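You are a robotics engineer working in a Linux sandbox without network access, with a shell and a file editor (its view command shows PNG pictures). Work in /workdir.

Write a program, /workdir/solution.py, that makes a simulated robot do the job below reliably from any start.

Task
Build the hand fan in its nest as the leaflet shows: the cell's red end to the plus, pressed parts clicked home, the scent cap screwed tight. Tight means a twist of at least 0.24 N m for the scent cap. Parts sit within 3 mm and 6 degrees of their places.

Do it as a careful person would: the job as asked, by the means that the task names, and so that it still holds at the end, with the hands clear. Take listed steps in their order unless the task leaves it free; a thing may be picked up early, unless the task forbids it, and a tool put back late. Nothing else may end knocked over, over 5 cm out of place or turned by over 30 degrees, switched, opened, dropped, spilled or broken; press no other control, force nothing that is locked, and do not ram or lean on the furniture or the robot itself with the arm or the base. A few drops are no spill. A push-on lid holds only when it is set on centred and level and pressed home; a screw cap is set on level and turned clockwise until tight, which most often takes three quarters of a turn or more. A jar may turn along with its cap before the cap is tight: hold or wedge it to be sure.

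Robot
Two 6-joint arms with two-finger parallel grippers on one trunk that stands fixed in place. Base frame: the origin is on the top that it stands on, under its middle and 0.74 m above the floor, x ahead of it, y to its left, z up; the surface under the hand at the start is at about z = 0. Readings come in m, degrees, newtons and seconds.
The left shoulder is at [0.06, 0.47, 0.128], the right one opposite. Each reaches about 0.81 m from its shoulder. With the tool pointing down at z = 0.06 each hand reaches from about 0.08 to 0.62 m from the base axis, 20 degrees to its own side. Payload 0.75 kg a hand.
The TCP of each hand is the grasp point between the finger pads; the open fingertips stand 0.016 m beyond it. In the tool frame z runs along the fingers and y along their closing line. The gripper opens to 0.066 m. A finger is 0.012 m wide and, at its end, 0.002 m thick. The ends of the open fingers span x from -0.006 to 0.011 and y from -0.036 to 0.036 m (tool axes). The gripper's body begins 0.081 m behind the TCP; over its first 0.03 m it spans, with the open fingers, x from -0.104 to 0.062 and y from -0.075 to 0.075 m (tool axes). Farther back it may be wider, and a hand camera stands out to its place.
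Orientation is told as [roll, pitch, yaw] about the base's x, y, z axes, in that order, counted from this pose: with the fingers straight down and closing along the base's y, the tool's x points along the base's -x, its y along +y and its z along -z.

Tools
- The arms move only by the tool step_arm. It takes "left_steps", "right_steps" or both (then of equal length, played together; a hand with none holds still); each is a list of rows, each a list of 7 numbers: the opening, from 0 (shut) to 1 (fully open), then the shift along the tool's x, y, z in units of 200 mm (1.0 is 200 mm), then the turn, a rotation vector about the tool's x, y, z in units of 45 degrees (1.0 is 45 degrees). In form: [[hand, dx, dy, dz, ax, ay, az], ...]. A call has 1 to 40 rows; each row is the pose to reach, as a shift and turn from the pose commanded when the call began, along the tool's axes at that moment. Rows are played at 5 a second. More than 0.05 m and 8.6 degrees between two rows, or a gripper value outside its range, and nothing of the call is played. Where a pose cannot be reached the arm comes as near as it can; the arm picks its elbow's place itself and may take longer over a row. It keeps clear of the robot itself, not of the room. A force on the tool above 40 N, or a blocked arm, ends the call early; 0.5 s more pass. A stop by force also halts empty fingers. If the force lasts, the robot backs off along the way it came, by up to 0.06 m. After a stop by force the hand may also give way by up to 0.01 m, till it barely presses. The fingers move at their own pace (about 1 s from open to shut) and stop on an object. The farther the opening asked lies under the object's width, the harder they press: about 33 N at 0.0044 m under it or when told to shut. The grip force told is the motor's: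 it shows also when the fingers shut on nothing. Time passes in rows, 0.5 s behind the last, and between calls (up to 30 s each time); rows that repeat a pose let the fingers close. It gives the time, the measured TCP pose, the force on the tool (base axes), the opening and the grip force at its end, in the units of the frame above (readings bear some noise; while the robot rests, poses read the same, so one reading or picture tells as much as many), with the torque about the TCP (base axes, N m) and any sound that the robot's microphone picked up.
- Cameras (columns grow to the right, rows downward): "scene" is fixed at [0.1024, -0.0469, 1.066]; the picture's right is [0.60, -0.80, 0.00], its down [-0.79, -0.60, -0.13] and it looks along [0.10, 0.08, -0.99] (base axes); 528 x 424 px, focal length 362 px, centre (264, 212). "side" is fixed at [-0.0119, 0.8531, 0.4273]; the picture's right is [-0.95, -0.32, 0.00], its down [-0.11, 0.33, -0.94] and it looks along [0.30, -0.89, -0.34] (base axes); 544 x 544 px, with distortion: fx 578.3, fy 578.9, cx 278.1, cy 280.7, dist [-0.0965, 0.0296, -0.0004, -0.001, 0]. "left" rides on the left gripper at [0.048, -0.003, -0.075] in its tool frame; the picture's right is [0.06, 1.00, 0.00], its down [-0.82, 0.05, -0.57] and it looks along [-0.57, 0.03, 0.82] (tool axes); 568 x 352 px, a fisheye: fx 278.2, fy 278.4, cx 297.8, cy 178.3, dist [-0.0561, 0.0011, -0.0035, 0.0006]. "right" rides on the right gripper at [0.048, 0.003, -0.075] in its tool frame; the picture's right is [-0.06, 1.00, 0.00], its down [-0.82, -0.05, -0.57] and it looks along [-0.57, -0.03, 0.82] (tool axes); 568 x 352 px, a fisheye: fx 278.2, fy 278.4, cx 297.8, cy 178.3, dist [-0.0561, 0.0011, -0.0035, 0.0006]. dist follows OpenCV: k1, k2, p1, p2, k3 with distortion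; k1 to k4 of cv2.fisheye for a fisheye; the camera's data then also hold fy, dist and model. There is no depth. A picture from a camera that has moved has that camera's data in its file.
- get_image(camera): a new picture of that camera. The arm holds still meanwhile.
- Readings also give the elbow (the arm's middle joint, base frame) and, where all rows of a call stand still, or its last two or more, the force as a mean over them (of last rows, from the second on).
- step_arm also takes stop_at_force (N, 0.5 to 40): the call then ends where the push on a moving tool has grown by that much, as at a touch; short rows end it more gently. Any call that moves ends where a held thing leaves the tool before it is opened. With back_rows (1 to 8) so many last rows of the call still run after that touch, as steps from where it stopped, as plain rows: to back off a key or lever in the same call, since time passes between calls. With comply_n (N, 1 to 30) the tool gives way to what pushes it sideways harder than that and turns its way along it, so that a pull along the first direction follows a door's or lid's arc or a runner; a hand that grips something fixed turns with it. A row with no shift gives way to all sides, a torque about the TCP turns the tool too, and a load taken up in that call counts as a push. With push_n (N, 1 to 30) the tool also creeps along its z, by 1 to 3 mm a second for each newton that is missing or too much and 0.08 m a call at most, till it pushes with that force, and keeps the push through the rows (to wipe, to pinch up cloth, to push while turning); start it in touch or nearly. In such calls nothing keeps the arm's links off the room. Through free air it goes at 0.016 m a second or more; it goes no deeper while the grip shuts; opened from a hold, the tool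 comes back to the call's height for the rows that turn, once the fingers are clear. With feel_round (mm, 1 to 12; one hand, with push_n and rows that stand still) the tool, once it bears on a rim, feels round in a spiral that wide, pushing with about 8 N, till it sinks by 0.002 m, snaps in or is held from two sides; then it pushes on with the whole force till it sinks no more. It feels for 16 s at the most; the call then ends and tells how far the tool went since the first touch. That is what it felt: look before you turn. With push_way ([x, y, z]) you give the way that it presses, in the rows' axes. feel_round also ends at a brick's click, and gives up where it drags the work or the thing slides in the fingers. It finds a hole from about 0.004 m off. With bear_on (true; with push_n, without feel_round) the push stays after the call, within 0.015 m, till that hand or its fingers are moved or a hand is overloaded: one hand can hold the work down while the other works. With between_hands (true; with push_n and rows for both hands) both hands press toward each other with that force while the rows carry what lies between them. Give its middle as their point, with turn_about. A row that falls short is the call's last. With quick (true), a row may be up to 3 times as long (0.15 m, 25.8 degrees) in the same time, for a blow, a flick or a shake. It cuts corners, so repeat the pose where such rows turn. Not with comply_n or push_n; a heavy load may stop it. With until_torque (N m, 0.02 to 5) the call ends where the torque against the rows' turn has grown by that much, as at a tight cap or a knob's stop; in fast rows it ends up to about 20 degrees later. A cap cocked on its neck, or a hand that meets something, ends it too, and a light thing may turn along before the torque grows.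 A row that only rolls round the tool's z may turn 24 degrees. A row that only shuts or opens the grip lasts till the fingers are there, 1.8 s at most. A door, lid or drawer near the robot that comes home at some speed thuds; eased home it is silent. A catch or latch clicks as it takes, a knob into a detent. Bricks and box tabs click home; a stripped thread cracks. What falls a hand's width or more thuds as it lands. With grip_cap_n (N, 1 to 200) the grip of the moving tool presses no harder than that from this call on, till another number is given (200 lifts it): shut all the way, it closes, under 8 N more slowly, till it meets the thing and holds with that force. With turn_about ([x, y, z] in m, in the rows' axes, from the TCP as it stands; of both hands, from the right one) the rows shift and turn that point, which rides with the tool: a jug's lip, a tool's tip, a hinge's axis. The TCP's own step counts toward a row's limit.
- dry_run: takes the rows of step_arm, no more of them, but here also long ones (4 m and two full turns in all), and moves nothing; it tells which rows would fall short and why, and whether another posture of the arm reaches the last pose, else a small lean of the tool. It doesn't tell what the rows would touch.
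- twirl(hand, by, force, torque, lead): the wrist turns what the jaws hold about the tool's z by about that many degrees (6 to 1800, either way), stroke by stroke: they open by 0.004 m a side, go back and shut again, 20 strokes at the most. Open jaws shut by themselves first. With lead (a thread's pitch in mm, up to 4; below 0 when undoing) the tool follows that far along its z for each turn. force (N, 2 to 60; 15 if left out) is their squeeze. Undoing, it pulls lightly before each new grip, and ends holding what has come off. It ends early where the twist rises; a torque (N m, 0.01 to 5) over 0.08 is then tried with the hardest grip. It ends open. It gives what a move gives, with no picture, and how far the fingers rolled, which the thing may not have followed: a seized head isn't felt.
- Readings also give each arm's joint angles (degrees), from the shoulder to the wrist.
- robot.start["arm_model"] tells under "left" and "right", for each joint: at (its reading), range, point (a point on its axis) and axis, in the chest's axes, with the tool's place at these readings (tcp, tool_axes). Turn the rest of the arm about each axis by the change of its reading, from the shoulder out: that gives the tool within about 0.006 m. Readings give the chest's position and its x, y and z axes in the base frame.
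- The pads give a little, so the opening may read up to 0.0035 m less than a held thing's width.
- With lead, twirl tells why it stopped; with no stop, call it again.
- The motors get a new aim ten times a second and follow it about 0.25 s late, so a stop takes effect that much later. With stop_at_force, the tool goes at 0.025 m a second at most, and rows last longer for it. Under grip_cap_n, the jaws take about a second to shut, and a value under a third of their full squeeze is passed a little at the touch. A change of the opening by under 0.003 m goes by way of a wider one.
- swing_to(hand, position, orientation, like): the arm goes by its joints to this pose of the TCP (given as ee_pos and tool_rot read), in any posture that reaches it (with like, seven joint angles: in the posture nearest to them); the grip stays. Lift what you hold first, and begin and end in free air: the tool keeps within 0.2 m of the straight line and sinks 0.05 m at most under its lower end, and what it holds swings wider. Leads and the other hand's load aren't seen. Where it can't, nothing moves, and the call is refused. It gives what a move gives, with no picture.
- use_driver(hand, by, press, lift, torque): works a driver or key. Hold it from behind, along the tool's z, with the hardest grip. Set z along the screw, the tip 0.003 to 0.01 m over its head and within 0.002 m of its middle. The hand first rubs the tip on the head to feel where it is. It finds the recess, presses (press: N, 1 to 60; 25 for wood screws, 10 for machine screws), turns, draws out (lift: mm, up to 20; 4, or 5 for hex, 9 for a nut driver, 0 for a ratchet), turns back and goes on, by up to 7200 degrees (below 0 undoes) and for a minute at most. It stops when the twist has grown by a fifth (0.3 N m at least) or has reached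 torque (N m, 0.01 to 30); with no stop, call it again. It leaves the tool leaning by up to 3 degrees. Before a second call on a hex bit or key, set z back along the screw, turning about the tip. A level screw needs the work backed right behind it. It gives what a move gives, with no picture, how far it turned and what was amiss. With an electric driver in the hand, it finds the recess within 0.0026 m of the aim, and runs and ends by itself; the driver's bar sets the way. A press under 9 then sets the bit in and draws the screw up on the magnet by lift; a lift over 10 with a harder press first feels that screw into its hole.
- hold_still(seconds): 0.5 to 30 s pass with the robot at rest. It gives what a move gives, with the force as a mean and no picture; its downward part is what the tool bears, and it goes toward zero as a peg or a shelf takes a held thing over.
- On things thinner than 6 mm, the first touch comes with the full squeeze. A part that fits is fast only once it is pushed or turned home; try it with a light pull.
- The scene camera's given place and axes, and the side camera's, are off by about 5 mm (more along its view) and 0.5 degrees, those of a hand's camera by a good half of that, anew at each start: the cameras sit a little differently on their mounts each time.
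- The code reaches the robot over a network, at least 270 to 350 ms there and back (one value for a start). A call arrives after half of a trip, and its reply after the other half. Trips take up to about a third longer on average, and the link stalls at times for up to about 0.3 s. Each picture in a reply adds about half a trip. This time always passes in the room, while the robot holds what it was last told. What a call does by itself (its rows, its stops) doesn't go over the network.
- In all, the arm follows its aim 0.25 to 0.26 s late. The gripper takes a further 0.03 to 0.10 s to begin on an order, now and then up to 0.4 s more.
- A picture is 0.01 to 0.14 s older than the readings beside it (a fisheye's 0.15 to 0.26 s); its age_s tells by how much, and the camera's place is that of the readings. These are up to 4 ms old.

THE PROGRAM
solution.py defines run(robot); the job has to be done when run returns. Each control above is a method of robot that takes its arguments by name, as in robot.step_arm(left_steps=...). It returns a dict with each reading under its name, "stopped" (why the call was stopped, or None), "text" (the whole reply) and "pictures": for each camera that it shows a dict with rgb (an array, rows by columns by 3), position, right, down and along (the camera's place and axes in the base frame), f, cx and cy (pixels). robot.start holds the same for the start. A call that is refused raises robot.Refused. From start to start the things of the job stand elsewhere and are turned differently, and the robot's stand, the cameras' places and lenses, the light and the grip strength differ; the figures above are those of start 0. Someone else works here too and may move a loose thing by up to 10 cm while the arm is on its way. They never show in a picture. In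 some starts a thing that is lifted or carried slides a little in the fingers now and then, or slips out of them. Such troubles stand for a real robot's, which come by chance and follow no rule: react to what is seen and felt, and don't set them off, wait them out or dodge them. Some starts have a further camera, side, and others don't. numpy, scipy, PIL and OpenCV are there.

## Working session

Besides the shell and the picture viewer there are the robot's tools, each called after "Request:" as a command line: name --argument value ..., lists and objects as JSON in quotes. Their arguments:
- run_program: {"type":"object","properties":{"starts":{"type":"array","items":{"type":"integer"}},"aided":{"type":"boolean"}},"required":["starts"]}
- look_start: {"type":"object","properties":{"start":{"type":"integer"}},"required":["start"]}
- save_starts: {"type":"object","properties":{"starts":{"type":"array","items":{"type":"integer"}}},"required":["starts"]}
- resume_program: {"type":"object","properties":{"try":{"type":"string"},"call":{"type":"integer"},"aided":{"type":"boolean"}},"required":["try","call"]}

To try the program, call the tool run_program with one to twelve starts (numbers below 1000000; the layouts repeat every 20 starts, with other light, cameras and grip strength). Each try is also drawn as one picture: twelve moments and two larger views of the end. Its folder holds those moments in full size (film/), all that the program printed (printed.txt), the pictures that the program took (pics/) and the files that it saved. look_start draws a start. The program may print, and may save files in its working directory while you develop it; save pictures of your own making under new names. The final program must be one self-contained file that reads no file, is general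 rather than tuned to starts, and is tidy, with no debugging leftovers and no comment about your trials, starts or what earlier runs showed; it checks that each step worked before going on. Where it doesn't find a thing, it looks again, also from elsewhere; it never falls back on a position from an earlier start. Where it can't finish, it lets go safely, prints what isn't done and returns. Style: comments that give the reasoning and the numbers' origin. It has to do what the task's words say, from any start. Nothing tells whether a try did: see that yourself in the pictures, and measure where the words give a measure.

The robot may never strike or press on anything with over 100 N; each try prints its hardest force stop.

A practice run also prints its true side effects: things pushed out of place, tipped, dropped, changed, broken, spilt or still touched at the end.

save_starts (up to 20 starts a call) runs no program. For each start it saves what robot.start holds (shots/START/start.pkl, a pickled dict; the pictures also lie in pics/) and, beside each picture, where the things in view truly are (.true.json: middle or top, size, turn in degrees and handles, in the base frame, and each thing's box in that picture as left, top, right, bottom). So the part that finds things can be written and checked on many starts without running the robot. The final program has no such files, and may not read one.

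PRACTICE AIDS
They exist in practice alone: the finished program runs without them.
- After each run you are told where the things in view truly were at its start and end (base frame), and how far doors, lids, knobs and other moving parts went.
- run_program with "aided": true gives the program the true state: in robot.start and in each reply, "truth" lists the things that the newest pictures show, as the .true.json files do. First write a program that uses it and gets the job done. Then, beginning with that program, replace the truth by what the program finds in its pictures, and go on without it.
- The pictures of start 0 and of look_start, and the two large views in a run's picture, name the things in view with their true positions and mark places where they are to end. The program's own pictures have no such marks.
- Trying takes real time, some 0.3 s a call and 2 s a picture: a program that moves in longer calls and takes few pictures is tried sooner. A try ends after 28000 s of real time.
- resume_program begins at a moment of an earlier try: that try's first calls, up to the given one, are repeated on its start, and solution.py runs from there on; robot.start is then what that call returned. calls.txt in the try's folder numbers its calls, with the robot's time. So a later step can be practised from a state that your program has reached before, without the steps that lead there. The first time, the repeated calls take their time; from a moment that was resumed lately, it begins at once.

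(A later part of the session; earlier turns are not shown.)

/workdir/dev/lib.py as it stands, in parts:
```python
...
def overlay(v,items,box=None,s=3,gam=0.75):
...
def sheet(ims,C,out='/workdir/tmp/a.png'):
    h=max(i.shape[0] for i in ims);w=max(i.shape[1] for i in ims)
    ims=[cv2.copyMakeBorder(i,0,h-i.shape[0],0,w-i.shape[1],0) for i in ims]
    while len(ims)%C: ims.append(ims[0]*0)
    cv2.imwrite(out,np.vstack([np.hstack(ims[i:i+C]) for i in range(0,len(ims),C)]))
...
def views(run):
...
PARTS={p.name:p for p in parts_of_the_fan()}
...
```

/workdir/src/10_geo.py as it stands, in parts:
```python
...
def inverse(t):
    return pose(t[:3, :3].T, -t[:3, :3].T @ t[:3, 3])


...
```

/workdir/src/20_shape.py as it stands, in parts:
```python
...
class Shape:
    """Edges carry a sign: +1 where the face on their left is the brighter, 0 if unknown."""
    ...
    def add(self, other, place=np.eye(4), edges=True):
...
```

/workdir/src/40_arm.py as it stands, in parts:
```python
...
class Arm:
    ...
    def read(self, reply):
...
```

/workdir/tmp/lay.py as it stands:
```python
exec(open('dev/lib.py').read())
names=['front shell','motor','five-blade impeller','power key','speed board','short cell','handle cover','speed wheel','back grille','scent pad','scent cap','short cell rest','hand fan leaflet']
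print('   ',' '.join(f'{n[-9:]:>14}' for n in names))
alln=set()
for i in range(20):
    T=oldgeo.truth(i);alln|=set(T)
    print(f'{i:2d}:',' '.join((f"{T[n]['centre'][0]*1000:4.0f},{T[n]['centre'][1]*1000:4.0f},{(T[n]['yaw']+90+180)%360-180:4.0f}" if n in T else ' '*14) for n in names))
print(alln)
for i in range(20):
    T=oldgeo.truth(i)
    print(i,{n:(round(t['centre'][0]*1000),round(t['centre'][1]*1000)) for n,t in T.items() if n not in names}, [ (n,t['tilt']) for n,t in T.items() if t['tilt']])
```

```bash
cd /workdir && cat src/60_site.py src/70_handling.py dev/h.py dev/exp.py dev/exp_steps.py dev/mk.py
```

```text
# --------------------------------------------------------------------------------------
# The site: what stands where, and how the arms' readings err.
# --------------------------------------------------------------------------------------

PLATE_TOP = 10.0  # the shell's head lies on the nest's plate


class Site:
    def __init__(self, robot):
        self.arms = [Arm(robot, "left"), Arm(robot, "right")]
        self.parts = parts_of_the_fan()
        self.nest = None
        self.fixtures = []   # (shape, pose) of what is neither a part nor the nest
        self.sightings = []  # (arm, joint angles, Fit in the camera's frame, is it the nest)

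    def work(self):
        """The nest with the parts that are in it, in the shell's frame."""
        shape = Shape().add(nest_shape(), level(z=-9.0), edges=not self.parts[0].fitted)
        for part in self.parts:
            if part.fitted:
                shape.add(part.shape, part.seat, edges=part.looks <= 1)
        return shape

    def work_place(self):
        return self.nest @ level(z=PLATE_TOP)

    def obstacles(self, without=None):
        loose = [(part.shape, part.place) for part in self.parts
                 if part.place is not None and part is not without]
        return loose + [(self.work(), self.work_place())] + self.fixtures

    def calibrate(self):
        """Find the joints' zero errors with which the nest stands still and all lies level."""
        noise = spread(0.7, 0.7, 0.25, 0.25)  # what zero errors alone do not explain

        def errors(x):
            zeros = {"left": x[:6], "right": x[6:12]}
            rows = [x[:12] / (2.5 * DEG)]
            for arm, q, fit, is_nest in self.sightings:
                seen = arm.chain.forward(q + zeros[arm.side]) @ arm.mount @ fit.place
                if is_nest:
                    expected, use = level(x[12], x[13], PLATE_TOP, x[14]), slice(0, 6)
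                else:
                    expected, use = level(*seen[:2, 3], 0, yaw_of(seen)), slice(2, 5)
                root = np.linalg.cholesky((fit.covariance + noise)[use, use])
                rows.append(np.linalg.solve(root, to_twist(inverse(expected) @ seen)[use]))
            return np.concatenate(rows)

        start = np.r_[self.arms[0].zero_error, self.arms[1].zero_error,
                      self.nest[:2, 3], yaw_of(self.nest)]
        result = least_squares(errors, start, x_scale=[DEG] * 12 + [3, 3, DEG],
                               loss="soft_l1", f_scale=2, max_nfev=12)
        self.arms[0].zero_error, self.arms[1].zero_error = result.x[:6], result.x[6:12]
        self.nest = level(*result.x[12:14], 0, result.x[14])
        return result


def clearance(points, obstacles):
    """The least distance from the points to the obstacles, counted up to 40 mm."""
    least = 40.0
    for shape, place in obstacles:
        local = apply(inverse(place), points)
        low, high = shape.bounds()
        local = local[((local > low - least) & (local < high + least)).all(1)]
        if len(local):
            least = min(least, shape.distance(local).min())
    return least


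def find(view, shape, expected, covariance, reach=0.0, yaws=(0.0,), heights=(0.0,), screens=()):
    """The best fit of a shape near its expected pose in the base frame."""
    back = inverse(view.camera)
    prior, screens = back @ expected, [(other, back @ place) for other, place in screens]
    fits = [view.refine(shape, prior, prior, covariance, screens)]
    for z in heights if reach else ():
        for start in view.search(shape, prior @ level(z=z), reach, yaws, screens):
            fits.append(view.refine(shape, start, start @ level(z=-z), covariance, screens))
    return max(fits, key=lambda fit: fit.support)


# --------------------------------------------------------------------------------------
# Ways through free air.
# --------------------------------------------------------------------------------------

CARRY_HEIGHT = 50.0  # nothing that lies loose on the bench is taller than 34 mm


def crossing(arm, q, goal, q_goal):
    """Joint angles along a straight line on which a held part stays level; None if out of reach."""
    start = arm.tool(q)
    turn = goal[:3, :3] @ start[:3, :3].T
    rough = (q_goal - q)[[0, 5]] @ np.sign(arm.chain.axes[[0, 5], 2])
    yaw = rough + wrapped(yaw_of(turn) - rough)
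    rest = vector_of(rotation_of([0, 0, -yaw]) @ turn)
    shift = goal[:3, 3] - start[:3, 3]
    count = int(max(np.linalg.norm(shift) / 30, abs(yaw) / (7 * DEG),
                    np.linalg.norm(rest) / (5 * DEG))) + 1
    path = [q]
    for part in np.arange(1, count + 1) / count:
        rotation = rotation_of([0, 0, yaw * part]) @ rotation_of(rest * part) @ start[:3, :3]
        q = arm.reach(pose(rotation, start[:3, 3] + shift * part), path[-1])
        if q is None:
            return None
        path.append(q)
    return path[1:] if np.abs(path[-1] - q_goal).max() < DEG else None


def route(arm, goal, obstacles, load=None):
    """Up, across and down to `goal`, as low as keeps 12 mm clear of everything."""
    points = np.vstack(hand_points(arm.opening) + (() if load is None else (load,)))
    start, q_goal = arm.tool(), arm.posture(goal)
    if q_goal is None:
        raise Interrupted("a pose is out of reach")

    def raised(place, height):
        return shifted(place, z=max(0, height - apply(place, points)[:, 2].min()))

    def drawn_in(place, distance):
        """The same pose, nearer to the shoulder, where the arm can go higher and turn freely."""
        out = (place[:3, 3] - arm.chain.shoulder)[:2]
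        return shifted(place, *(-unit(out) * max(0, np.linalg.norm(out) - distance)))

    for distance, height in itertools.product((np.inf, 480, 380), CARRY_HEIGHT + np.arange(5) * 20):
        first, last = raised(start, height), raised(goal, height)
        path = [arm.q]
        stops = [first, drawn_in(first, distance), drawn_in(last, distance), last, goal]
        for index, stop in enumerate(stops):
            q = arm.posture(stop) if index >= 2 else arm.reach(stop, path[-1])
            leg = None if q is None else crossing(arm, path[-1], stop, q)
            if leg is None or (0 < index < 4 and min(
                    clearance(apply(arm.tool(step), points), obstacles) for step in leg) < 12):
                break
            path += [step for step in leg if np.abs(step - path[-1]).max() > 1e-4]
        else:
            return path[1:] or path
    raise Interrupted("there is no free way for the hand")


def strain(arm, goal):
    """How awkward a pose is, with room to rise above it: 0 when easy, inf when out of reach."""
    q = arm.posture(shifted(goal, z=70))
    if q is None or arm.posture(goal) is None:
        return np.inf
    bend, roll = q[2] / DEG, abs(q[5]) / DEG
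    # A stretched arm moves in jerks; a folded one brings the wrist close to its own base.
    if not 25 < bend < 150:
        return np.inf
    return max(0, (55 - bend) / 15) ** 2 + max(0, (bend - 130) / 15) ** 2 + (roll / 150) ** 4


# --------------------------------------------------------------------------------------
# Choosing a hand and a grasp.
# --------------------------------------------------------------------------------------

LEANS = np.radians([0, 10, -10, 20, -20, 30])  # leaning the fingers lengthens the reach


def grasp_costs(arm, part, place, lean, obstacles):
    """For each way to hold a part at `place`: the arm's strain and the hand's want of room."""
    fingers, body = hand_points(part.width + 8)
    costs = []
    for yaw in part.grip_yaws:
        tool = place @ part.grasp(yaw, lean)
        cost = strain(arm, tool)
        if cost < np.inf:
            room = min(clearance(apply(tool, fingers), obstacles),
                       clearance(apply(tool, body), obstacles) - 12)
            cost += np.inf if room < -1.5 else (max(0, 8 - room) / 5) ** 2
        costs.append(cost)
    return np.array(costs)


def best_move(site, part, source, target, arms):
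    """The cheapest (cost, arm, grasp, target) to take a part from one pose to another."""
    obstacles, best = site.obstacles(without=part), (np.inf, None, None, None)
    for lean, arm in itertools.product(LEANS, arms):
        base = (lean / (15 * DEG)) ** 2
        if base >= best[0]:
            break
        picks = grasp_costs(arm, part, source, lean, obstacles)
        if base + picks.min() >= best[0]:
            continue
        drops = grasp_costs(arm, part, target, lean, obstacles)
        i, j = (picks.argmin(), drops.argmin()) if part.round else [(picks + drops).argmin()] * 2
        if base + picks[i] + drops[j] < best[0]:
            turned = target @ level(yaw=part.grip_yaws[j] - part.grip_yaws[i])
            best = base + picks[i] + drops[j], arm, part.grasp(part.grip_yaws[i], lean), turned
    return best


def travel(site, arm, goal, part=None, held=None):
    load = None if held is None else apply(held, part.points)
    obstacles = site.obstacles(without=None if held is None else part)
    arm.follow(route(arm, goal, obstacles, load))


def aimed(arm, target, yaw, lean, distance):
    """The tool pose from which the camera has `target` in the middle of its picture."""
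    rotation = pointing(yaw, lean)
    return pose(rotation, target - rotation @ apply(arm.mount, (0, 0, distance)))


def park(site, arm):
    travel(site, arm, pose(pointing(0, 0), (250, 440 * arm.sign, 200)))


def sight_nest(site, arm, count=4):
    """Look at the nest from several sides; the differences show the joints' zero errors."""
    middle = apply(site.nest, (-50, 0, 10))
    out = np.arctan2(*(middle - arm.chain.shoulder)[1::-1])
    for turn, distance in ((0, 230), (-55, 170), (55, 170), (0, 150))[:count]:
        goals = [aimed(arm, middle, out + turn * DEG, lean * DEG, distance + back)
                 for back in (0, 50, 100) for lean in (-15, 0, 15, 25)]
        goals = [goal for goal in goals if strain(arm, shifted(goal, z=-40)) < 2
                 and apply(goal, FINGERTIP)[2] > 60
                 and clearance(apply(goal, np.vstack(hand_points(arm.opening))), site.obstacles()) > 25]
        if not goals:
            continue
        travel(site, arm, goals[0])
        view = look(arm)
        known = any(sighting[0] is arm for sighting in site.sightings)
        fit = find(view, site.work(), site.work_place(), spread(10, 8, 3, 3), 14 if known else 35,
                   np.radians([0] if known else [-4, 0, 4]), (0,) if known else (-16, -8, 0, 8, 16))
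        note("nest", arm, view, site.work(), fit, site.work_place())
        if fit.support > 0.55:
            site.sightings.append((arm, arm.q.copy(), fit, True))
            result = site.calibrate()
            print("  zero", np.degrees(result.x[:12]), site.nest[:2, 3], np.abs(result.fun[12:]).max())


def measure(site, arm, part, reach):
    """Where a part lies on the bench, from where the hand is now; None if it is not there."""
    view = look(arm)
    yaws = part.yaws(8) if reach > 20 else (0.0,)
    fit = find(view, part.shape, part.place, spread(6, 1.5, 0.7, 6), reach, yaws)
    note(part.name, arm, view, part.shape, fit, part.place)
    return view.camera @ fit.place if fit.support > 0.55 else None


def pick(site, arm, part, grasp):
    """Take a part up; returns its pose in the tool frame."""
    rise = max(part.top - part.grip[2] + 18, 35)
    arm.opening = min(part.width + 16, FULL_OPENING)
    travel(site, arm, shifted(part.place @ grasp, z=rise), part)
    for reach, height in ((22, part.top - part.grip[2] + 5), (5, 0)):
        place = measure(site, arm, part, reach)
        if place is None:
            raise Interrupted("the part is not where it was")
        if part.round:  # keep the hand's turn, whichever way the part's own x axis points now
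            grasp = level(yaw=yaw_of(part.place) - yaw_of(place)) @ grasp
        part.place = place
        arm.slide(shifted(place @ grasp, z=height))
        arm.settle(shifted(place @ grasp, z=height), 1.0, 0.7)
    held = inverse(arm.tool()) @ part.place
    print("  miss", arm.miss(part.place @ grasp))
    arm.jaws(0.0, grip_cap_n=25)
    print("  width", arm.width, arm.squeeze)
    held = shifted(held, y=-apply(held, part.grip)[1])
    arm.slide(shifted(arm.tool(), z=15))
    return in_hand(arm, look(arm), part, held, spread(1, 1, 1, 2))


def in_hand(arm, view, part, held, covariance):
    fit = find(view, part.shape, arm.tool() @ held, covariance)
    note(part.name + " held", arm, view, part.shape, fit, arm.tool() @ held)
    return arm.mount @ fit.place


def aim(site, arm, part, held, seat):
    """One look at the held part and the work: the part's pose in the hand, and the tool's goal."""
    view = look(arm)
    held = in_hand(arm, view, part, held, spread(0.7, 0.5, 0.7, 1))
    fit = find(view, site.work(), site.work_place(), spread(2, 1.5, 0.5, 0.5), 5,
               screens=[(part.shape, arm.tool() @ held)])
    note("work", arm, view, site.work(), fit, site.work_place())
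    target = view.camera @ fit.place @ seat
    if part.round:
        target = target @ level(yaw=yaw_of(inverse(target) @ arm.tool() @ held))
    return held, target @ inverse(held)


import pickle, os, time
VIEWS = []
LAYOUTS = @@LAYOUTS@@
class Counting:
    def __init__(s, robot, n=0):
        s._r, s.n, s.start, s.Refused = robot, n, robot.start, robot.Refused
    def __getattr__(s, k):
        f = getattr(s._r, k)
        def g(**kw):
            s.n += 1
            r = f(**kw)
            extra = [l for l in r.get("text", "").splitlines() if ": " in l and l.split(":")[0].replace("left_","").replace("right_","") not in KNOWN]
            if (extra or r.get("stopped")) and k != "get_image": print("   [%d]" % s.n, k, r.get("stopped"), extra)
            return r
        return g
KNOWN = {"left joints allow a turn about the tool's z of","right joints allow a turn about the tool's z of","time","ee_pos","tool_rot","force","torque","width","grasp_force","joint angles","elbow","chest position","chest axes","mean force"}
def note(name, arm, view, shape, fit, expected):
    d = to_twist(inverse(expected) @ view.camera @ fit.place) * [1,1,1,57.3,57.3,57.3]
    VIEWS.append(dict(name=name, side=arm.side, rgb=view.rgb, lens=view.lens.__dict__, usable=np.packbits(view.usable), camera=view.camera, place=fit.place, q=arm.q.copy(), mount=arm.mount, width=arm.width, expected=expected, call=arm.robot.n))
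    print("  v%d %s %s sup %.2f n %d" % (len(VIEWS)-1, arm.side[0], name, fit.support, fit.count), d, np.sqrt(np.diag(fit.covariance))*[1,1,1,57.3,57.3,57.3])
def dump(site, tag, **more):
    st = dict(arms=[{k: v for k, v in a.__dict__.items() if k not in ("robot", "reply", "chain")} for a in site.arms],
              parts=[(p.place, p.fitted, p.seat) for p in site.parts], nest=site.nest, start={k: v for k, v in site.start0.items() if k != "pictures"},
              fixtures=[(s.solids, p) for s, p in site.fixtures], n=site.arms[0].robot.n, more=more,
              sightings=[(a.side, q, f.__dict__, n) for a, q, f, n in site.sightings])
    pickle.dump(st, open("state_%s.pkl" % tag, "wb")); print("== checkpoint", tag, "call", st["n"])
def load(robot, path):
    st = pickle.load(open(path, "rb")); r = Counting(robot, st["n"]); r.start = st["start"]
    site = Site(r); site.start0 = st["start"]
    for a, d in zip(site.arms, st["arms"]): a.__dict__.update(d)
    for p, (place, fitted, seat) in zip(site.parts, st["parts"]):
        p.place, p.fitted = place, fitted
    site.nest = st["nest"]
    for solids, p in st["fixtures"]:
        s = Shape(); s.solids = solids; site.fixtures.append((s, p))
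    site.sightings = [(site.arms[side == "right"], q, Fit(**f), n) for side, q, f, n in st["sightings"]]
    return site, st["more"]
def aided_site(robot):
    r = Counting(robot); site = Site(r); site.start0 = robot.start
    tr = robot.start["truth"]; tr = tr["things"] if isinstance(tr, dict) else tr
    T = min(LAYOUTS, key=lambda L: sum(np.hypot(L[t["name"]][0] - t["centre"][0], L[t["name"]][1] - t["centre"][1]) for t in tr if t["name"] in L))
    def at(n, d=90): return level(T[n][0]*1000, T[n][1]*1000, 0, (T[n][2]+d)*DEG)
    for p in site.parts: p.place = at(p.name, 0 if "impeller" in p.name else 90)
    site.parts[0].place = site.parts[0].place @ level(52.5)
    x, y = T["three-blade propeller"][:2]; site.nest = level(x*1000+21, y*1000+409)
    leaf = Shape().box(-2, 2, -212, 212, 0, 328)
    site.fixtures = [(leaf, at("hand fan leaflet") @ pose(rotation_of([0, 36*DEG, 0]), [-96, 0, 0])),
                     (Shape().tube(0, 52, 0, 40).tube(0, 25, 0, 900), np.eye(4)),
                     (Shape().box(-21, 21, -21, 21, 0, 8), at("short cell rest")),
                     (Shape().tube(0, 56, 0, 20), at("three-blade propeller"))]
    for a in site.arms:
        a.swing(a.posture(pose(pointing(0, 0), [250, 440*a.sign, 200])))
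        print("camera", calibrate_camera(a))
    for a in site.arms:
        sight_nest(site, a); park(site, a)
    return site
def probe(arm, goal, low, limit=16):
    F = 0
    for i in range(40):
        z = -arm.miss(goal)[2]
        arm.slide(shifted(goal, z=z - 1.5) if np.hypot(*arm.miss(goal)[:2]) > 0.8 and F == 0 else shifted(arm.tool(), z=-1.5), F)
        z2 = -arm.miss(goal)[2]
        print("    F %.1f" % F, -arm.miss(goal), arm.force, "w %.1f" % arm.width)
        if F >= limit or z2 < low: break
        F = F + 2 if z - z2 < 0.5 else max(F - 2, 0)
def run(robot):
    np.set_printoptions(suppress=True, linewidth=190, precision=2)
    try: main(robot)
    finally: pickle.dump(VIEWS, open("views.pkl", "wb"))
def step(site, k, low=-8, limit=16):
    part = site.parts[k]; t=time.time()
    cost, arm, grasp, target = best_move(site, part, part.place, site.work_place() @ shifted(part.seat, z=part.entry/2), site.arms)
    print("##", part.name, cost, arm and arm.side, time.time()-t)
    for other in site.arms:
        if other is not arm and abs(other.tool()[1, 3]) < 400: park(site, other)
    held = pick(site, arm, part, grasp)
    travel(site, arm, shifted(target @ inverse(held), z=part.entry/2 + 14), part, held)
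    held, goal = aim(site, arm, part, held, part.seat)
    arm.settle(shifted(goal, z=part.entry + 3), 0.8, 1)
    held, goal = aim(site, arm, part, held, part.seat)
    print("  settled", arm.settle(shifted(goal, z=part.entry + 3), 0.4, 1, tries=10))
    dump(site, "above%d" % k, side=arm.side, held=held, goal=goal)
    probe(arm, goal, low, limit)
    arm.slide(shifted(arm.tool(), z=-0.3), 0)
    aim(site, arm, part, held, part.seat)
    arm.jaws(part.width + 8)
    arm.slide(shifted(goal, z=25))
    view = look(arm)
    fit = find(view, site.work(), site.work_place(), spread(2, 1.5, 0.5, 0.5), 5, screens=[(part.shape, goal @ held)])
    note("work", arm, view, site.work(), fit, site.work_place())
    fit2 = find(view, part.shape, view.camera @ fit.place @ part.seat, spread(1, 3, 2, 2), 3, part.yaws(8) if part.round else (0,), heights=(-3,0,3,6), screens=[(site.work(), view.camera @ fit.place)])
    note("seated", arm, view, part.shape, fit2, view.camera @ fit.place @ part.seat)
    part.place, part.fitted = None, True
    print('  learnt', np.degrees(arm.learnt.T).ravel())
    dump(site, "done%d" % k)
def main(robot):
    site, more = load(robot, "/workdir/runs/014_start9/state_above4.pkl")
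    arm = site.arms[0]; goal, held = more["goal"], more["held"]; part = site.parts[4]
    for i, (dx, dy) in enumerate([(x, y) for y in (1.6, 0.8, 0, -0.8) for x in (0, -0.9, 0.9, 0)]):
        g = shifted(goal, dx, dy)
        arm.slide(shifted(g, z=8.5))
        ok = arm.settle(shifted(g, z=7.2), 0.45, 0.7, tries=8)
        out = [-arm.miss(goal)]
        for F in (2, 4, 6):
            arm.slide(arm.tool(), F); out.append(-arm.miss(goal))
            if out[-1][2] < 3.8: break
        print(dx, dy, ok, *out, "IN" if out[-1][2] < 3.8 else "")
        arm.slide(shifted(arm.tool(), z=8.5 - out[-1][2]), 0)
        if arm.heard[-1:] == ["snap"] and len(arm.heard) > 1: break
        if i % 4 == 3:
            h, g2 = aim(site, arm, part, held, part.seat); print("  regoal", apply(g2, FINGERTIP) - apply(goal, FINGERTIP))
def step(site, k, low=-12, limit=20):
    part = site.parts[k]; t=time.time()
    cost, arm, grasp, target = best_move(site, part, part.place, site.work_place() @ shifted(part.seat, z=part.entry/2), site.arms)
    print("##", part.name, cost, arm and arm.side, time.time()-t)
    for other in site.arms:
        if other is not arm and abs(other.tool()[1, 3]) < 400: park(site, other)
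    held = pick(site, arm, part, grasp)
    travel(site, arm, shifted(target @ inverse(held), z=part.entry/2 + 14), part, held)
    held, goal = aim(site, arm, part, held, part.seat)
    arm.settle(shifted(goal, z=part.entry + 3), 0.8, 1)
    held, goal = aim(site, arm, part, held, part.seat)
    print("  settled", arm.settle(shifted(goal, z=part.entry + 3), 0.4, 1, tries=10))
    dump(site, "above%d" % k, side=arm.side, held=held, goal=goal)
    probe(arm, goal, part.entry + 2, low, limit)
    arm.slide(shifted(arm.tool(), z=0.3))
    aim(site, arm, part, held, part.seat)
    arm.jaws(part.width + 8)
    arm.slide(shifted(goal, z=25))
    view = look(arm)
    fit = find(view, site.work(), site.work_place(), spread(2, 1.5, 0.5, 0.5), 5, screens=[(part.shape, goal @ held)])
    note("work", arm, view, site.work(), fit, site.work_place())
    fit2 = find(view, part.shape, view.camera @ fit.place @ part.seat, spread(1, 3, 2, 2), 3, part.yaws(8) if part.round else (0,), heights=(-3,0,3,6), screens=[(site.work(), view.camera @ fit.place)])
    note("seated", arm, view, part.shape, fit2, view.camera @ fit.place @ part.seat)
    part.place, part.fitted = None, True
    dump(site, "done%d" % k)
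def main(robot):
    print(os.getcwd(), os.path.exists("/workdir/src"))
    site = aided_site(robot); dump(site, "cal")
    for k in (0, 1): step(site, k)
import sys,glob
sys.path.insert(0,'/workdir/dev');import geo
L=[{n:(t['centre'][0],t['centre'][1],t['yaw']) for n,t in geo.truth(i).items()} for i in range(20)]
s=''.join(open(f).read() for f in sorted(glob.glob('/workdir/src/[1-8]*.py')))
s+=open('/workdir/dev/h.py').read().replace('@@LAYOUTS@@',repr(L))+open('/workdir/dev/exp.py').read()
open('/workdir/solution.py','w').write(s);compile(s,'s','exec')
```

```bash
cd /workdir && cat dev/lib.py; ls tmp; python3 tmp/lay.py | head -60; ls shots/0 shots/0/pics; cat start0/pics/000_scene.true.json 2>/dev/null | head -80
```

```text
import os;os.environ["OMP_NUM_THREADS"]=os.environ["OPENBLAS_NUM_THREADS"]="1"
import sys,pickle,json,glob,os,time
sys.path.insert(0,'/workdir/dev')
import edge as old, geo as oldgeo
for f in sorted(glob.glob('/workdir/src/[1-3]*.py')): exec(compile(open(f).read(),f,'exec'))
np.set_printoptions(suppress=True,linewidth=170,precision=2)
def mm(T): T=T.copy();T[:3,3]*=1000;return T
def overlay(v,items,box=None,s=3,gam=0.75):
    pts=[]
    for (sh,pl,*scr),col in zip(items,[(0,0,255),(0,255,255),(255,255,0),(255,0,255)]*3):
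        e=v.visible_edges(sh,pl,*scr);pts.append((v.trace(e,pl)[0],col))
    if box is None:
        u=pts[0][0] if len(pts[0][0]) else np.array([[284,176.]]);c=(u.max(0)+u.min(0))/2;h=int((u.max(0)-u.min(0)).max()/2+12)
    else: c,h=box
    s=s/(2*h);M=np.array([[s,0,-s*(c[0]-h)],[0,s,-s*(c[1]-h)]]);n=int(round(2*h*s))
    o=cv2.warpAffine((255*(v.rgb[...,::-1]/255.)**gam).astype(np.uint8),M,(n,n),flags=cv2.INTER_CUBIC)
    for uv,col in pts:
        for p in uv@M[:,:2].T+M[:,2]: cv2.circle(o,tuple(np.round(p*8).astype(int).tolist()),9,col,-1,cv2.LINE_AA,3)
    return o
def sheet(ims,C,out='/workdir/tmp/a.png'):
    h=max(i.shape[0] for i in ims);w=max(i.shape[1] for i in ims)
    ims=[cv2.copyMakeBorder(i,0,h-i.shape[0],0,w-i.shape[1],0) for i in ims]
    while len(ims)%C: ims.append(ims[0]*0)
    cv2.imwrite(out,np.vstack([np.hstack(ims[i:i+C]) for i in range(0,len(ims),C)]))
def ba(build,params,obs,sig=1.0,reaches=(4,3,3,2,2,2),fixed=()):
    """obs: list of dict(view,place,prior,cov[,screens]); fits params and places"""
    names=[n for n in params if n not in fixed];p=dict(params);p0=dict(params)
    for reach in reaches:
        sh=build(**p);var=[build(**{**p,n:p[n]+1e-3}) for n in names]
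        H=np.eye(len(names))/sig**2;g=-np.array([p[n]-p0[n] for n in names])/sig**2;errs=[]
        for o in obs:
            v=o['view'];f=v.refine(sh,o['place'],o['prior'],o['cov'],o.get('screens',()),(reach,reach));o['place']=pl=f.place;o['fit']=f
            eye=inverse(pl)[:3,3];E=sh.edges_from(eye);vis=v.visible_edges(sh,pl,o.get('screens',()))
            if len(vis)<8: continue
            keys={r.tobytes() for r in vis};ok=np.array([r.tobytes() in keys for r in E]);E=E[ok]
            px,n=v.trace(E,pl);off,h=v.steps(px,n,E[:,6],reach);P=apply(pl,E[:,:3])
            sl=np.stack([((v.lens.project(P+.01*a)-px)*n).sum(1)/.01 for a in pl[:3,:3].T],1);J=np.c_[sl,np.cross(E[:,:3],sl)]
            K=[]
            for s2 in var:
                E2=s2.edges_from(eye)
                K.append(((E2[ok,:3]-E[:,:3])*sl).sum(1)/1e-3 if len(E2)==len(ok) else np.zeros(len(E)))
            K=np.array(K).T;sc=max(.4,reach/5);w=np.clip((h-2.5)/9.5,0,1)/(1+(off/sc)**2)/(2*sc)**2
            S=np.linalg.inv(o['cov']);A=J.T@(J*w[:,None])+S;B=J.T@(K*w[:,None]);ga=J.T@(w*off)-S@to_twist(inverse(o['prior'])@pl)
            H+=K.T@(K*w[:,None])-B.T@np.linalg.solve(A,B);g+=K.T@(w*off)-B.T@np.linalg.solve(A,ga);errs.append(np.abs(off[h>4]))
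        d=np.linalg.solve(H,g)
        for n,x in zip(names,d): p[n]+=x
    sd=np.sqrt(np.diag(np.linalg.inv(H)))
    print('med',np.median(np.concatenate(errs)).round(3),'support',np.array([o['fit'].support for o in obs]))
    print(', '.join(f'{n}={p[n]:.2f}' for n in p));print('sd>0.15:',{n:round(s,2) for n,s in zip(names,sd) if s>.15})
    return p
def old_views(run):
    L=pickle.load(open(f'/workdir/runs/{run}/log.pkl','rb'))
    if isinstance(L,tuple): L=L[0]
    MT={}
    for h in('left','right'):
        c=[l for l in L if l['hand']==h and l['name']=='fingers'] or [l for l in L if l['hand']==h and l['name'] in('short cell','power key','scent pad')]
        MT[h]=old.fit_mount([(l['pic'],l['read'][h+'_width']) for l in c],h)
    out=[]
    for l in L:
        h=l['hand'];T=oldgeo.tool_pose(l['read'],h);v=View(l['pic'],mm(T@MT[h]));v.name=l['name'];v.hand=h;v.tool=mm(T);v.mount=mm(MT[h]);v.l=l
        v.usable[old.finger_mask(oldgeo.Lens(l['pic']),MT[h],l['read'][h+'_width'],v.rgb.shape)]=0;out.append(v)
    return out
def sweep(vp,sh,x0,x1,y0,y1,z,s=8,grid=10,gam=.8):
    X,Y=np.meshgrid(np.arange(x0,x1,1/s),np.arange(y1,y0,-1/s));P=np.stack([X,Y,X*0+z],-1).reshape(-1,3);acc=0;W=1e-9
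    for v,pl in vp:
        C=apply(pl,P);w=v.shows(C)*1.
        if sh is not None: w*=~sh.hides(P,inverse(pl)[:3,3])
        w*=(100/np.linalg.norm(C,axis=1))**3
        acc=acc+sample(v.rgb.astype(np.float32),v.lens.project(C),cv2.INTER_CUBIC)*w[:,None];W=W+w[:,None]
    o=(255*np.clip((acc/W).reshape(X.shape+(3,))[...,::-1]/255,0,1)**gam).astype(np.uint8).copy()
    for x in range(int(np.ceil(x0/grid))*grid,int(x1),grid):
        cv2.putText(o,str(x),(int((x-x0)*s)-8,10),0,.35,(0,255,255),1)
        for y in range(int(np.ceil(y0/grid))*grid,int(y1),grid): cv2.circle(o,(int((x-x0)*s),int((y1-y)*s)),1,(0,255,255),-1)
    cv2.putText(o,f'z={z}',(2,o.shape[0]-5),0,.5,(0,0,255),1)
    return o
for f in sorted(glob.glob('/workdir/src/[4-8]*.py')): exec(compile(open(f).read(),f,'exec'))
def views(run):
    out=[]
    for d in pickle.load(open(glob.glob(f'/workdir/runs/{run}*/views.pkl')[0],'rb')):
        v=View(dict(rgb=d['rgb'],f=1,cx=0,cy=0),d['camera']);v.lens.__dict__.update(d['lens'])
        v.usable=np.unpackbits(d['usable'])[:v.usable.size].reshape(v.usable.shape)
        for k in d:
            if k not in('rgb','lens','usable'): setattr(v,k,d[k])
        out.append(v)
    return out
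PARTS={p.name:p for p in parts_of_the_fan()}
def label(im,t): cv2.putText(im,t,(3,14),0,.5,(0,255,255),1);return im
a.png
b.png
c.png
crop.py
fing.py
fit_shell.py
fit_shell2.py
j.py
j2.py
k.py
kin.py
kin2.py
lay.py
m.py
mont.py
nest.py
nest9.pkl
p1.py
p2.py
p3.py
parts0.py
rep.py
sc0.png
sc10.png
shellposes.pkl
shellviews.pkl
sw.py
v.py
v1.py
         ont shell          motor       impeller      power key      eed board      hort cell      dle cover      eed wheel      ck grille      scent pad      scent cap      cell rest      n leaflet
 0:  235, 301, -57  423, 172,  41  372, 265, 154  280,-139,-112  262,  21,-107  322, 146, -28  468,-125,   9  232,-316, -38  473,-227,  14  358, -74, -52  316,-191,-164  370,-125,  90  639, -10,   0
 1:  172,  59, 125  177, 337, -54  362, 217, -75  331, 295,-157  557, 312,-108  380, 146, 170  399,-168,-115  286,-292, -92  511,-237, -98  387, -26, 166  231,-169,  91  320, -75,  90  560,  47,  -2
 2:  226, 117, 176  349, 354, 106  277, 242, -25  419, 239, 108  551, 345,-138  206,-127, -42  266,-226,  12  358, -31, 100  389,-215, 113  255,-170, -99  453, -67, -95  277, -77,  77  589,  43,   1
 3:  368,  62,-171  219, 115, -87  341, 178, 169  414, 271, -73  529, 278,-102  254,-354,   6  237,-180, 134  340,-288,  -2  508,-332, 122  346,-342, -82  462,-146, 146  370,-175,  90  634, -49,  -1
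 4:  395,  95,  15  479,-137,   4  468, 277,  47  260, 136,-104  587, 236,-114  242,-105, 101  485,-230, 120  238,-347, -13  371,-313, -39  292,-167, 120  558,-374, 142  370,-175,  90  639, -60,   0
 5:  381, 114, -12  402, 207, -51  309, 230,  90  467,  21, -14  306, 357,-170  386,-230, 125  416,-136, -16  174, -69,-100  263,-225,  -4  259,-302, 139  164,-235,-161  320,-125,  90  591,  -3,   0
 6:  255, 176,   3  434, 285,  69  362, 351, 162  268,   6,  84  100, 146,  -5  342,-148,  67  419, -16, 176  277,-191,-108  199, -48,  -5  380, -77, -35  283, -99, 133  320, -25,  90  589, 105,   1
 7:  376, 115,  26  531, 288, 118  299, 288, 130  462, 382,  67  262, 364,-103  546,-219, 103  224,-126,-175  456,-154, 107  422, -70, -24  294,-200, 125  370,-161, -88  320, -75,  90  589,  40,   0
 8:  229,  51,  24  354,  87,   6  229, 184,-173  314, 157, 145  380, 188,   4  422,  40, -47  275,-331, 139  229,-155,  37  518,-376,-150  249,-238,  57  154,-105, -74  320,-175,  90  589, -60,   0
 9:  147, 288, -69  331, 216,  60  189,  45, -58  172, 159,-107  425, 206, 122  240,-129, 164  330,-175,  -3  132, -57,-159  312,-291, 177  128,-226, 154  169,-358, -20  220,-175,  90  489, -60,   0
10:  171,  16,  77  348, 208, -97  497, 367, 156  160, 330,-113  243, 241,  57  328,-139,  60  415, -50,  -5  177,-275, -91  427,-167,  23  562,-242, -45  426,-262, -44  320, -75,  90  589,  40,   0
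11:  272,  38,   4  409, 240,-171  126, 213,-158  299, 216,-139   92, 101, -63   77, -95,-138  326,-184,   8   87,  25,-140  262,-332,  20  349,-367,  22  117,-259,-119  220,-175,  90  489, -60,   0
12:  268,  56,  41  228, 197,-156  372, 246,  22  323,-169,   6  136, 215,-123  280,-129,   9  324,-248, 177  245,-273, -94  351,-332, -12  200,-140, -68  230,-324,-106  270,-175,  90  544, -46,   0
13:  340, 445,  -9  192, 221,-172  421, 149,-146  433, -28,  50  344, 295,-159  248,  15, -41  461,-115, -21  272,-120,  72  285,-311, 132  211, -83, -32  398,-266,  17  370, -75,  90  639,  40,   0
14:  444, 392,-167  294, 113, 174  306, 233,  82  266, -28, 129  189, 206,-109  232,-238, 144  441,-217,-119  352,-156, -87  184, -64, 147  249,-148,  29  177,-149, 109  320, -75,  90  583,  77,   0
15:  320,  95,  54  111, -44,  26  108, 143, 115  270, 212,   5  334, 229,-102  182,-168,-108  200,-324,-143  409,-250,  69  370,-168, -55  350,-328,-133  326,-269, -61  270,-175,  90  542, -40,  -1
16:  331,  41,  69  459,  48, -56  494, 251, -25  304,-230,-158  454, 165,-105  268,-347, 112  465,-220,  91  345,-326,-156  476,-393, -92  467,-311,  68  210,-143, -68  370,-225,  90  633, -99,   1
17:  308,  52,  -3  460, 172, 119  318, 227,-173  261, 153,  39  178,  93,  47  298,-247, -33  417,-156,  11  199, -83,  99   88,-189,  97  263,-377,-145  221,-249,  60  320,-175,  90  589, -60,   0
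18:  293,  -6,   5  305,  87,-179  136,  13,   9  409, -55,  14  376,  72,-163  137,-122,-180  437,-408, 179  181,-218,  -4  319,-366,  84  110,-331,  64  209,-447, 160  270,-225,  90  536,-143,  -1
19:  227, 171,  30   80, 186,-176  486, 358, 178  384, 361, -10  245, 371, -10  146,-258,  43  370, -22,  29  213,-138, 172  123,  14,-113  218, -11,-140  123,-134,  88  270, -25,  90  542,  91,   0
{'speed knob', 'speed wheel', 'three-blade propeller', 'battery lid', 'scent pad', 'handle cover', 'five-blade impeller', 'hand fan leaflet', 'power key', 'speed board', 'scent cap', 'short cell rest', 'front shell', 'back grille', 'motor', 'short cell'}
0 {'three-blade propeller': (434, -419), 'speed knob': (330, -450), 'battery lid': (325, -535)} []
1 {'three-blade propeller': (384, -369), 'speed knob': (280, -400)} []
2 {'three-blade propeller': (384, -369), 'speed knob': (280, -400)} [('short cell', 5)]
3 {'three-blade propeller': (434, -469), 'speed knob': (330, -500), 'battery lid': (325, -585)} []
4 {'speed knob': (330, -500), 'three-blade propeller': (434, -469)} []
5 {'three-blade propeller': (384, -419)} []
6 {'three-blade propeller': (384, -319), 'speed knob': (280, -350), 'battery lid': (275, -435)} []
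7 {'three-blade propeller': (384, -369), 'speed knob': (280, -400)} []
8 {'three-blade propeller': (384, -469), 'speed knob': (280, -500)} []
9 {'three-blade propeller': (284, -469)} []
10 {'three-blade propeller': (384, -369), 'speed knob': (280, -400), 'battery lid': (275, -485)} []
11 {'three-blade propeller': (284, -469)} []
12 {'three-blade propeller': (334, -469), 'speed knob': (230, -500), 'battery lid': (225, -585)} []
13 {'three-blade propeller': (434, -369), 'speed knob': (330, -400)} []
14 {'three-blade propeller': (384, -369), 'speed knob': (280, -400), 'battery lid': (275, -485)} []
15 {'three-blade propeller': (334, -469), 'speed knob': (230, -500), 'battery lid': (225, -585)} []
16 {'three-blade propeller': (434, -519), 'speed knob': (330, -550)} []
17 {'three-blade propeller': (384, -469), 'speed knob': (280, -500), 'battery lid': (275, -585)} []
18 {'three-blade propeller': (334, -519), 'speed knob': (230, -550)} []
19 {'three-blade propeller': (334, -319), 'speed knob': (230, -350)} []
shots/0:
pics
start.pkl

shots/0/pics:
000_left.json
000_left.png
000_left.true.json
000_right.json
000_right.png
000_right.true.json
000_scene.json
000_scene.png
000_scene.true.json
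000_side.json
000_side.png
000_side.true.json
```

View /workdir/start0/pics/000_scene.png

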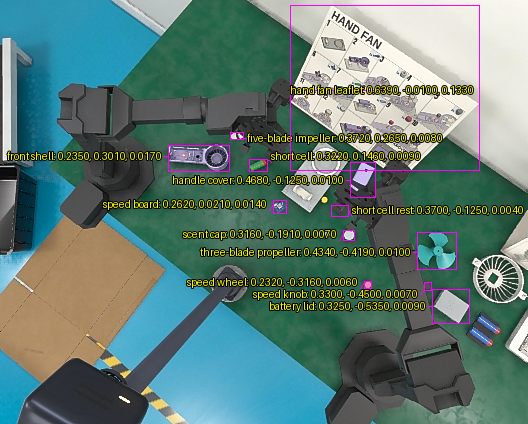

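```bash
cd /workdir && ls runs/014_start9 runs/014_start9/pics | head -50; cat runs/015_start9/printed.txt | cut -c1-220 | head -60; cat shots/9/pics/000_scene.true.json | head -c 2500
```

```text
runs/014_start9:
calls.txt
film
film.png
pics
printed.txt
solution.py
state_above4.pkl
state_above5.pkl
state_above6.pkl
state_done4.pkl
state_done5.pkl
state_done6.pkl
views.pkl

runs/014_start9/pics:
288_left.json
288_left.png
291_left.json
291_left.png
301_left.json
301_left.png
306_left.json
306_left.png
310_left.json
310_left.png
317_left.json
317_left.png
343_left.json
343_left.png
347_left.json
347_left.png
352_right.json
352_right.png
358_right.json
358_right.png
370_right.json
370_right.png
373_right.json
373_right.png
378_right.json
378_right.png
407_right.json
407_right.png
411_right.json
411_right.png
414_right.json
414_right.png
419_right.json
419_right.png
0 1.6 False [-0.14  1.97  6.63] [-0.59  1.23  8.06] [0.2  0.95 8.21] [-0.03  1.46  7.71] 
-0.9 1.6 True [-0.67  1.96  6.87] [-1.56  2.25  5.  ] [-1.57  2.73  2.78] IN
0.9 1.6 True [1.23 1.88 7.49] [0.2  0.86 8.18] [0.49 2.15 7.23] [0.11 3.46 4.9 ] 
0 1.6 False [0.43 1.25 7.45] [0.61 1.96 5.2 ] [0.55 1.52 5.19] [0.46 1.23 5.3 ] 
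  v0 l speed board held sup 0.56 n 119 [ 0.02 -0.7   0.3   0.25 -0.11 -0.17] [0.12 0.35 0.26 0.66 0.32 0.64]
  v1 l work sup 0.67 n 633 [-0.28  0.92  1.01 -0.03 -0.16  0.45] [0.04 0.1  0.09 0.1  0.06 0.06]
  regoal [-1.28  0.86 -0.16]
0 0.8 True [0.3  1.03 6.76] [-0.6   0.93  5.93] [-0.78  2.72  3.47] IN
-0.9 0.8 True [-1.12  0.55  7.01] [-0.64 -0.39  6.33] [-0.8   0.27  5.12] [-0.47 -0.05  5.11] 
0.9 0.8 False [0.68 0.75 6.63] [1.42 2.37 4.94] [1.38 2.49 5.01] [1.25 2.76 5.03] 
0 0.8 True [0.2  0.74 7.7 ] [-0.26  0.38  8.24] [-0.43  1.69  7.7 ] [-0.56  1.89  7.61] 
  v2 l speed board held sup 0.55 n 119 [ 0.03 -0.72  0.27  0.24 -0.14 -0.21] [0.12 0.36 0.26 0.66 0.33 0.65]
  v3 l work sup 0.68 n 619 [ 0.06  0.85  0.76  0.06 -0.1   0.38] [0.05 0.11 0.09 0.11 0.06 0.06]
  regoal [-0.92  0.83 -0.32]
0 0 False [-0.53  0.76  6.51] [-0.53  0.55  5.34] [-0.52  0.42  5.34] [-0.39  0.24  5.33] 
-0.9 0 True [-1.13 -0.34  7.54] [-0.08 -0.03  8.41] [-0.31 -0.39  8.84] [-0.23  0.71  7.89] 
0.9 0 False [0.82 0.94 7.7 ] [-0.64  2.96  2.6 ] IN
0 0 False [-0.75 -1.16  8.18] [0.88 0.6  5.2 ] [0.63 0.15 5.26] [0.63 0.14 5.25] 
  v4 l speed board held sup 0.54 n 119 [ 0.08 -0.88  0.13  0.22 -0.18 -0.27] [0.12 0.37 0.26 0.67 0.33 0.67]
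  v5 l work sup 0.68 n 636 [ 0.12  0.6   0.86  0.04 -0.12  0.32] [0.04 0.1  0.09 0.1  0.06 0.06]
  regoal [-0.91  0.81 -0.1 ]
0 -0.8 True [-0.28 -0.81  6.77] [-0.84 -0.45  5.25] [-0.84 -0.62  5.22] [-0.87 -0.72  5.23] 
-0.9 -0.8 False [-1.37 -1.6   8.14] [-0.3  -0.49  7.15] [-1.11  1.41  5.32] [-1.88  1.99  4.83] 
0.9 -0.8 True [ 0.63 -0.52  7.7 ] [-1.12  0.81  6.03] [-1.12  0.97  5.34] [-2.33  1.67  4.67] 
0 -0.8 True [ 0.07 -1.05  7.61] [-0.51  0.81  5.77] [-1.38  2.13  3.68] IN
  v6 l speed board held sup 0.56 n 119 [ 0.08 -0.86  0.15  0.25 -0.18 -0.11] [0.12 0.37 0.26 0.66 0.33 0.66]
  v7 l work sup 0.67 n 589 [-0.24  0.98  0.73  0.09 -0.01  0.41] [0.05 0.11 0.09 0.11 0.06 0.06]
  regoal [-1.22  1.04 -0.15]
{"time_s": 0.0, "things": [{"name": "front shell", "centre": [0.147, 0.288, 0.017], "size": [0.07, 0.175, 0.034], "yaw": -159.0, "tilt": 0, "foot_top_z": [0.0, 0.034], "box": [76, 200, 172, 241]}, {"name": "power key", "centre": [0.172, 0.159, 0.006], "size": [0.015, 0.015, 0.013], "yaw": 163.0, "tilt": 0, "foot_top_z": [0.0, 0.013], "box": [190, 222, 199, 230]}, {"name": "speed board", "centre": [0.425, 0.206, 0.014], "size": [0.03, 0.028, 0.027], "yaw": 32.0, "tilt": 0, "foot_top_z": [0.0, 0.027], "box": [194, 98, 211, 115]}, {"name": "scent pad", "centre": [0.128, -0.226, 0.005], "size": [0.017, 0.017, 0.01], "yaw": 64.0, "tilt": 0, "foot_top_z": [0.0, 0.01], "box": [384, 286, 394, 296]}, {"name": "motor", "centre": [0.331, 0.216, 0.014], "size": [0.024, 0.024, 0.027], "yaw": -30.0, "tilt": 0, "foot_top_z": [0.0, 0.027], "box": [180, 138, 193, 152]}, {"name": "five-blade impeller", "centre": [0.189, 0.045, 0.008], "size": [0.057, 0.057, 0.016], "yaw": -148.0, "tilt": 0, "foot_top_z": [0.0, 0.016], "box": [240, 216, 270, 245]}, {"name": "short cell", "centre": [0.24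, -0.129, 0.009], "size": [0.018, 0.05, 0.018], "yaw": 74.0, "tilt": 0, "foot_top_z": [0.0, 0.018], "box": [338, 210, 358, 236]}, {"name": "handle cover", "centre": [0.33, -0.175, 0.01], "size": [0.042, 0.102, 0.019], "yaw": -93.0, "tilt": 0, "foot_top_z": [0.0, 0.019], "box": [363, 157, 395, 212]}, {"name": "speed wheel", "centre": [0.132, -0.057, 0.006], "size": [0.018, 0.018, 0.011], "yaw": 111.0, "tilt": 0, "foot_top_z": [0.0, 0.011], "box": [295, 265, 305, 275]}, {"name": "back grille", "centre": [0.312, -0.291, 0.015], "size": [0.07, 0.07, 0.029], "yaw": 87.0, "tilt": 0, "foot_top_z": [0.0, 0.029], "box": [418, 187, 456, 223]}, {"name": "scent cap", "centre": [0.169, -0.358, 0.007], "size": [0.03, 0.03, 0.013], "yaw": -110.0, "tilt": 0, "foot_top_z": [0.0, 0.013], "box": [453, 276, 471, 293]}, {"name": "hand fan leaflet", "centre": [0.489, -0.06, 0.133], "size": [0.42, 0.193, 0.265], "yaw": -90.0, "tilt": 0, "foot_top_z": [0.0, 0.265], "box": [225, 0, 490, 166]}, {"name": "short cell rest", "centre": [0.22, -0.175, 0.004], "size": [0.042, 0.04, 0.008], "yaw": 0.0, "tilt": 0, "foot_top_z": [0.0, 0.008], "box": [357, 226, 381, 251]}, {"name": "three-blade propeller", "centre": [0.284, -0.469, 0.01], "size": [0.109, 0.104, 0.02], "yaw": -70.0, "tilt": 0, "foot_top_z": [0.0, 0.02], "box": [500, 212, 527, 266]}]}
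```

```bash
cd /workdir && cat > tmp/v2.py <<'E'
exec(open('/workdir/dev/lib.py').read())
V=views('015')
P=PARTS
def work(n):
    s=Shape()
    for p in list(P.values())[:n]: s.add(p.shape,p.seat,edges=p.looks<=1)
    return s
a=overlay(V[0],[(P['speed board'].shape,V[0].place)],s=800)
b=overlay(V[1],[(work(4),V[1].place,[(P['speed board'].shape,V[0].place)])],s=800,box=(np.array([300,190.]),170))
sheet([a,b],2)
print(V[0].lens.__dict__)
print(inverse(V[1].place)[:3,3], V[0].place[:3,3])
E
python3 tmp/v2.py
```

```text
{'focal': array([278.2, 278.4]), 'centre': array([297.8, 178.3]), 'fisheye': True, 'k': array([-0.06,  0.  , -0.  ,  0.  ])}
[-58.62  80.98  99.59] [  2.52 -23.46 101.7 ]
```

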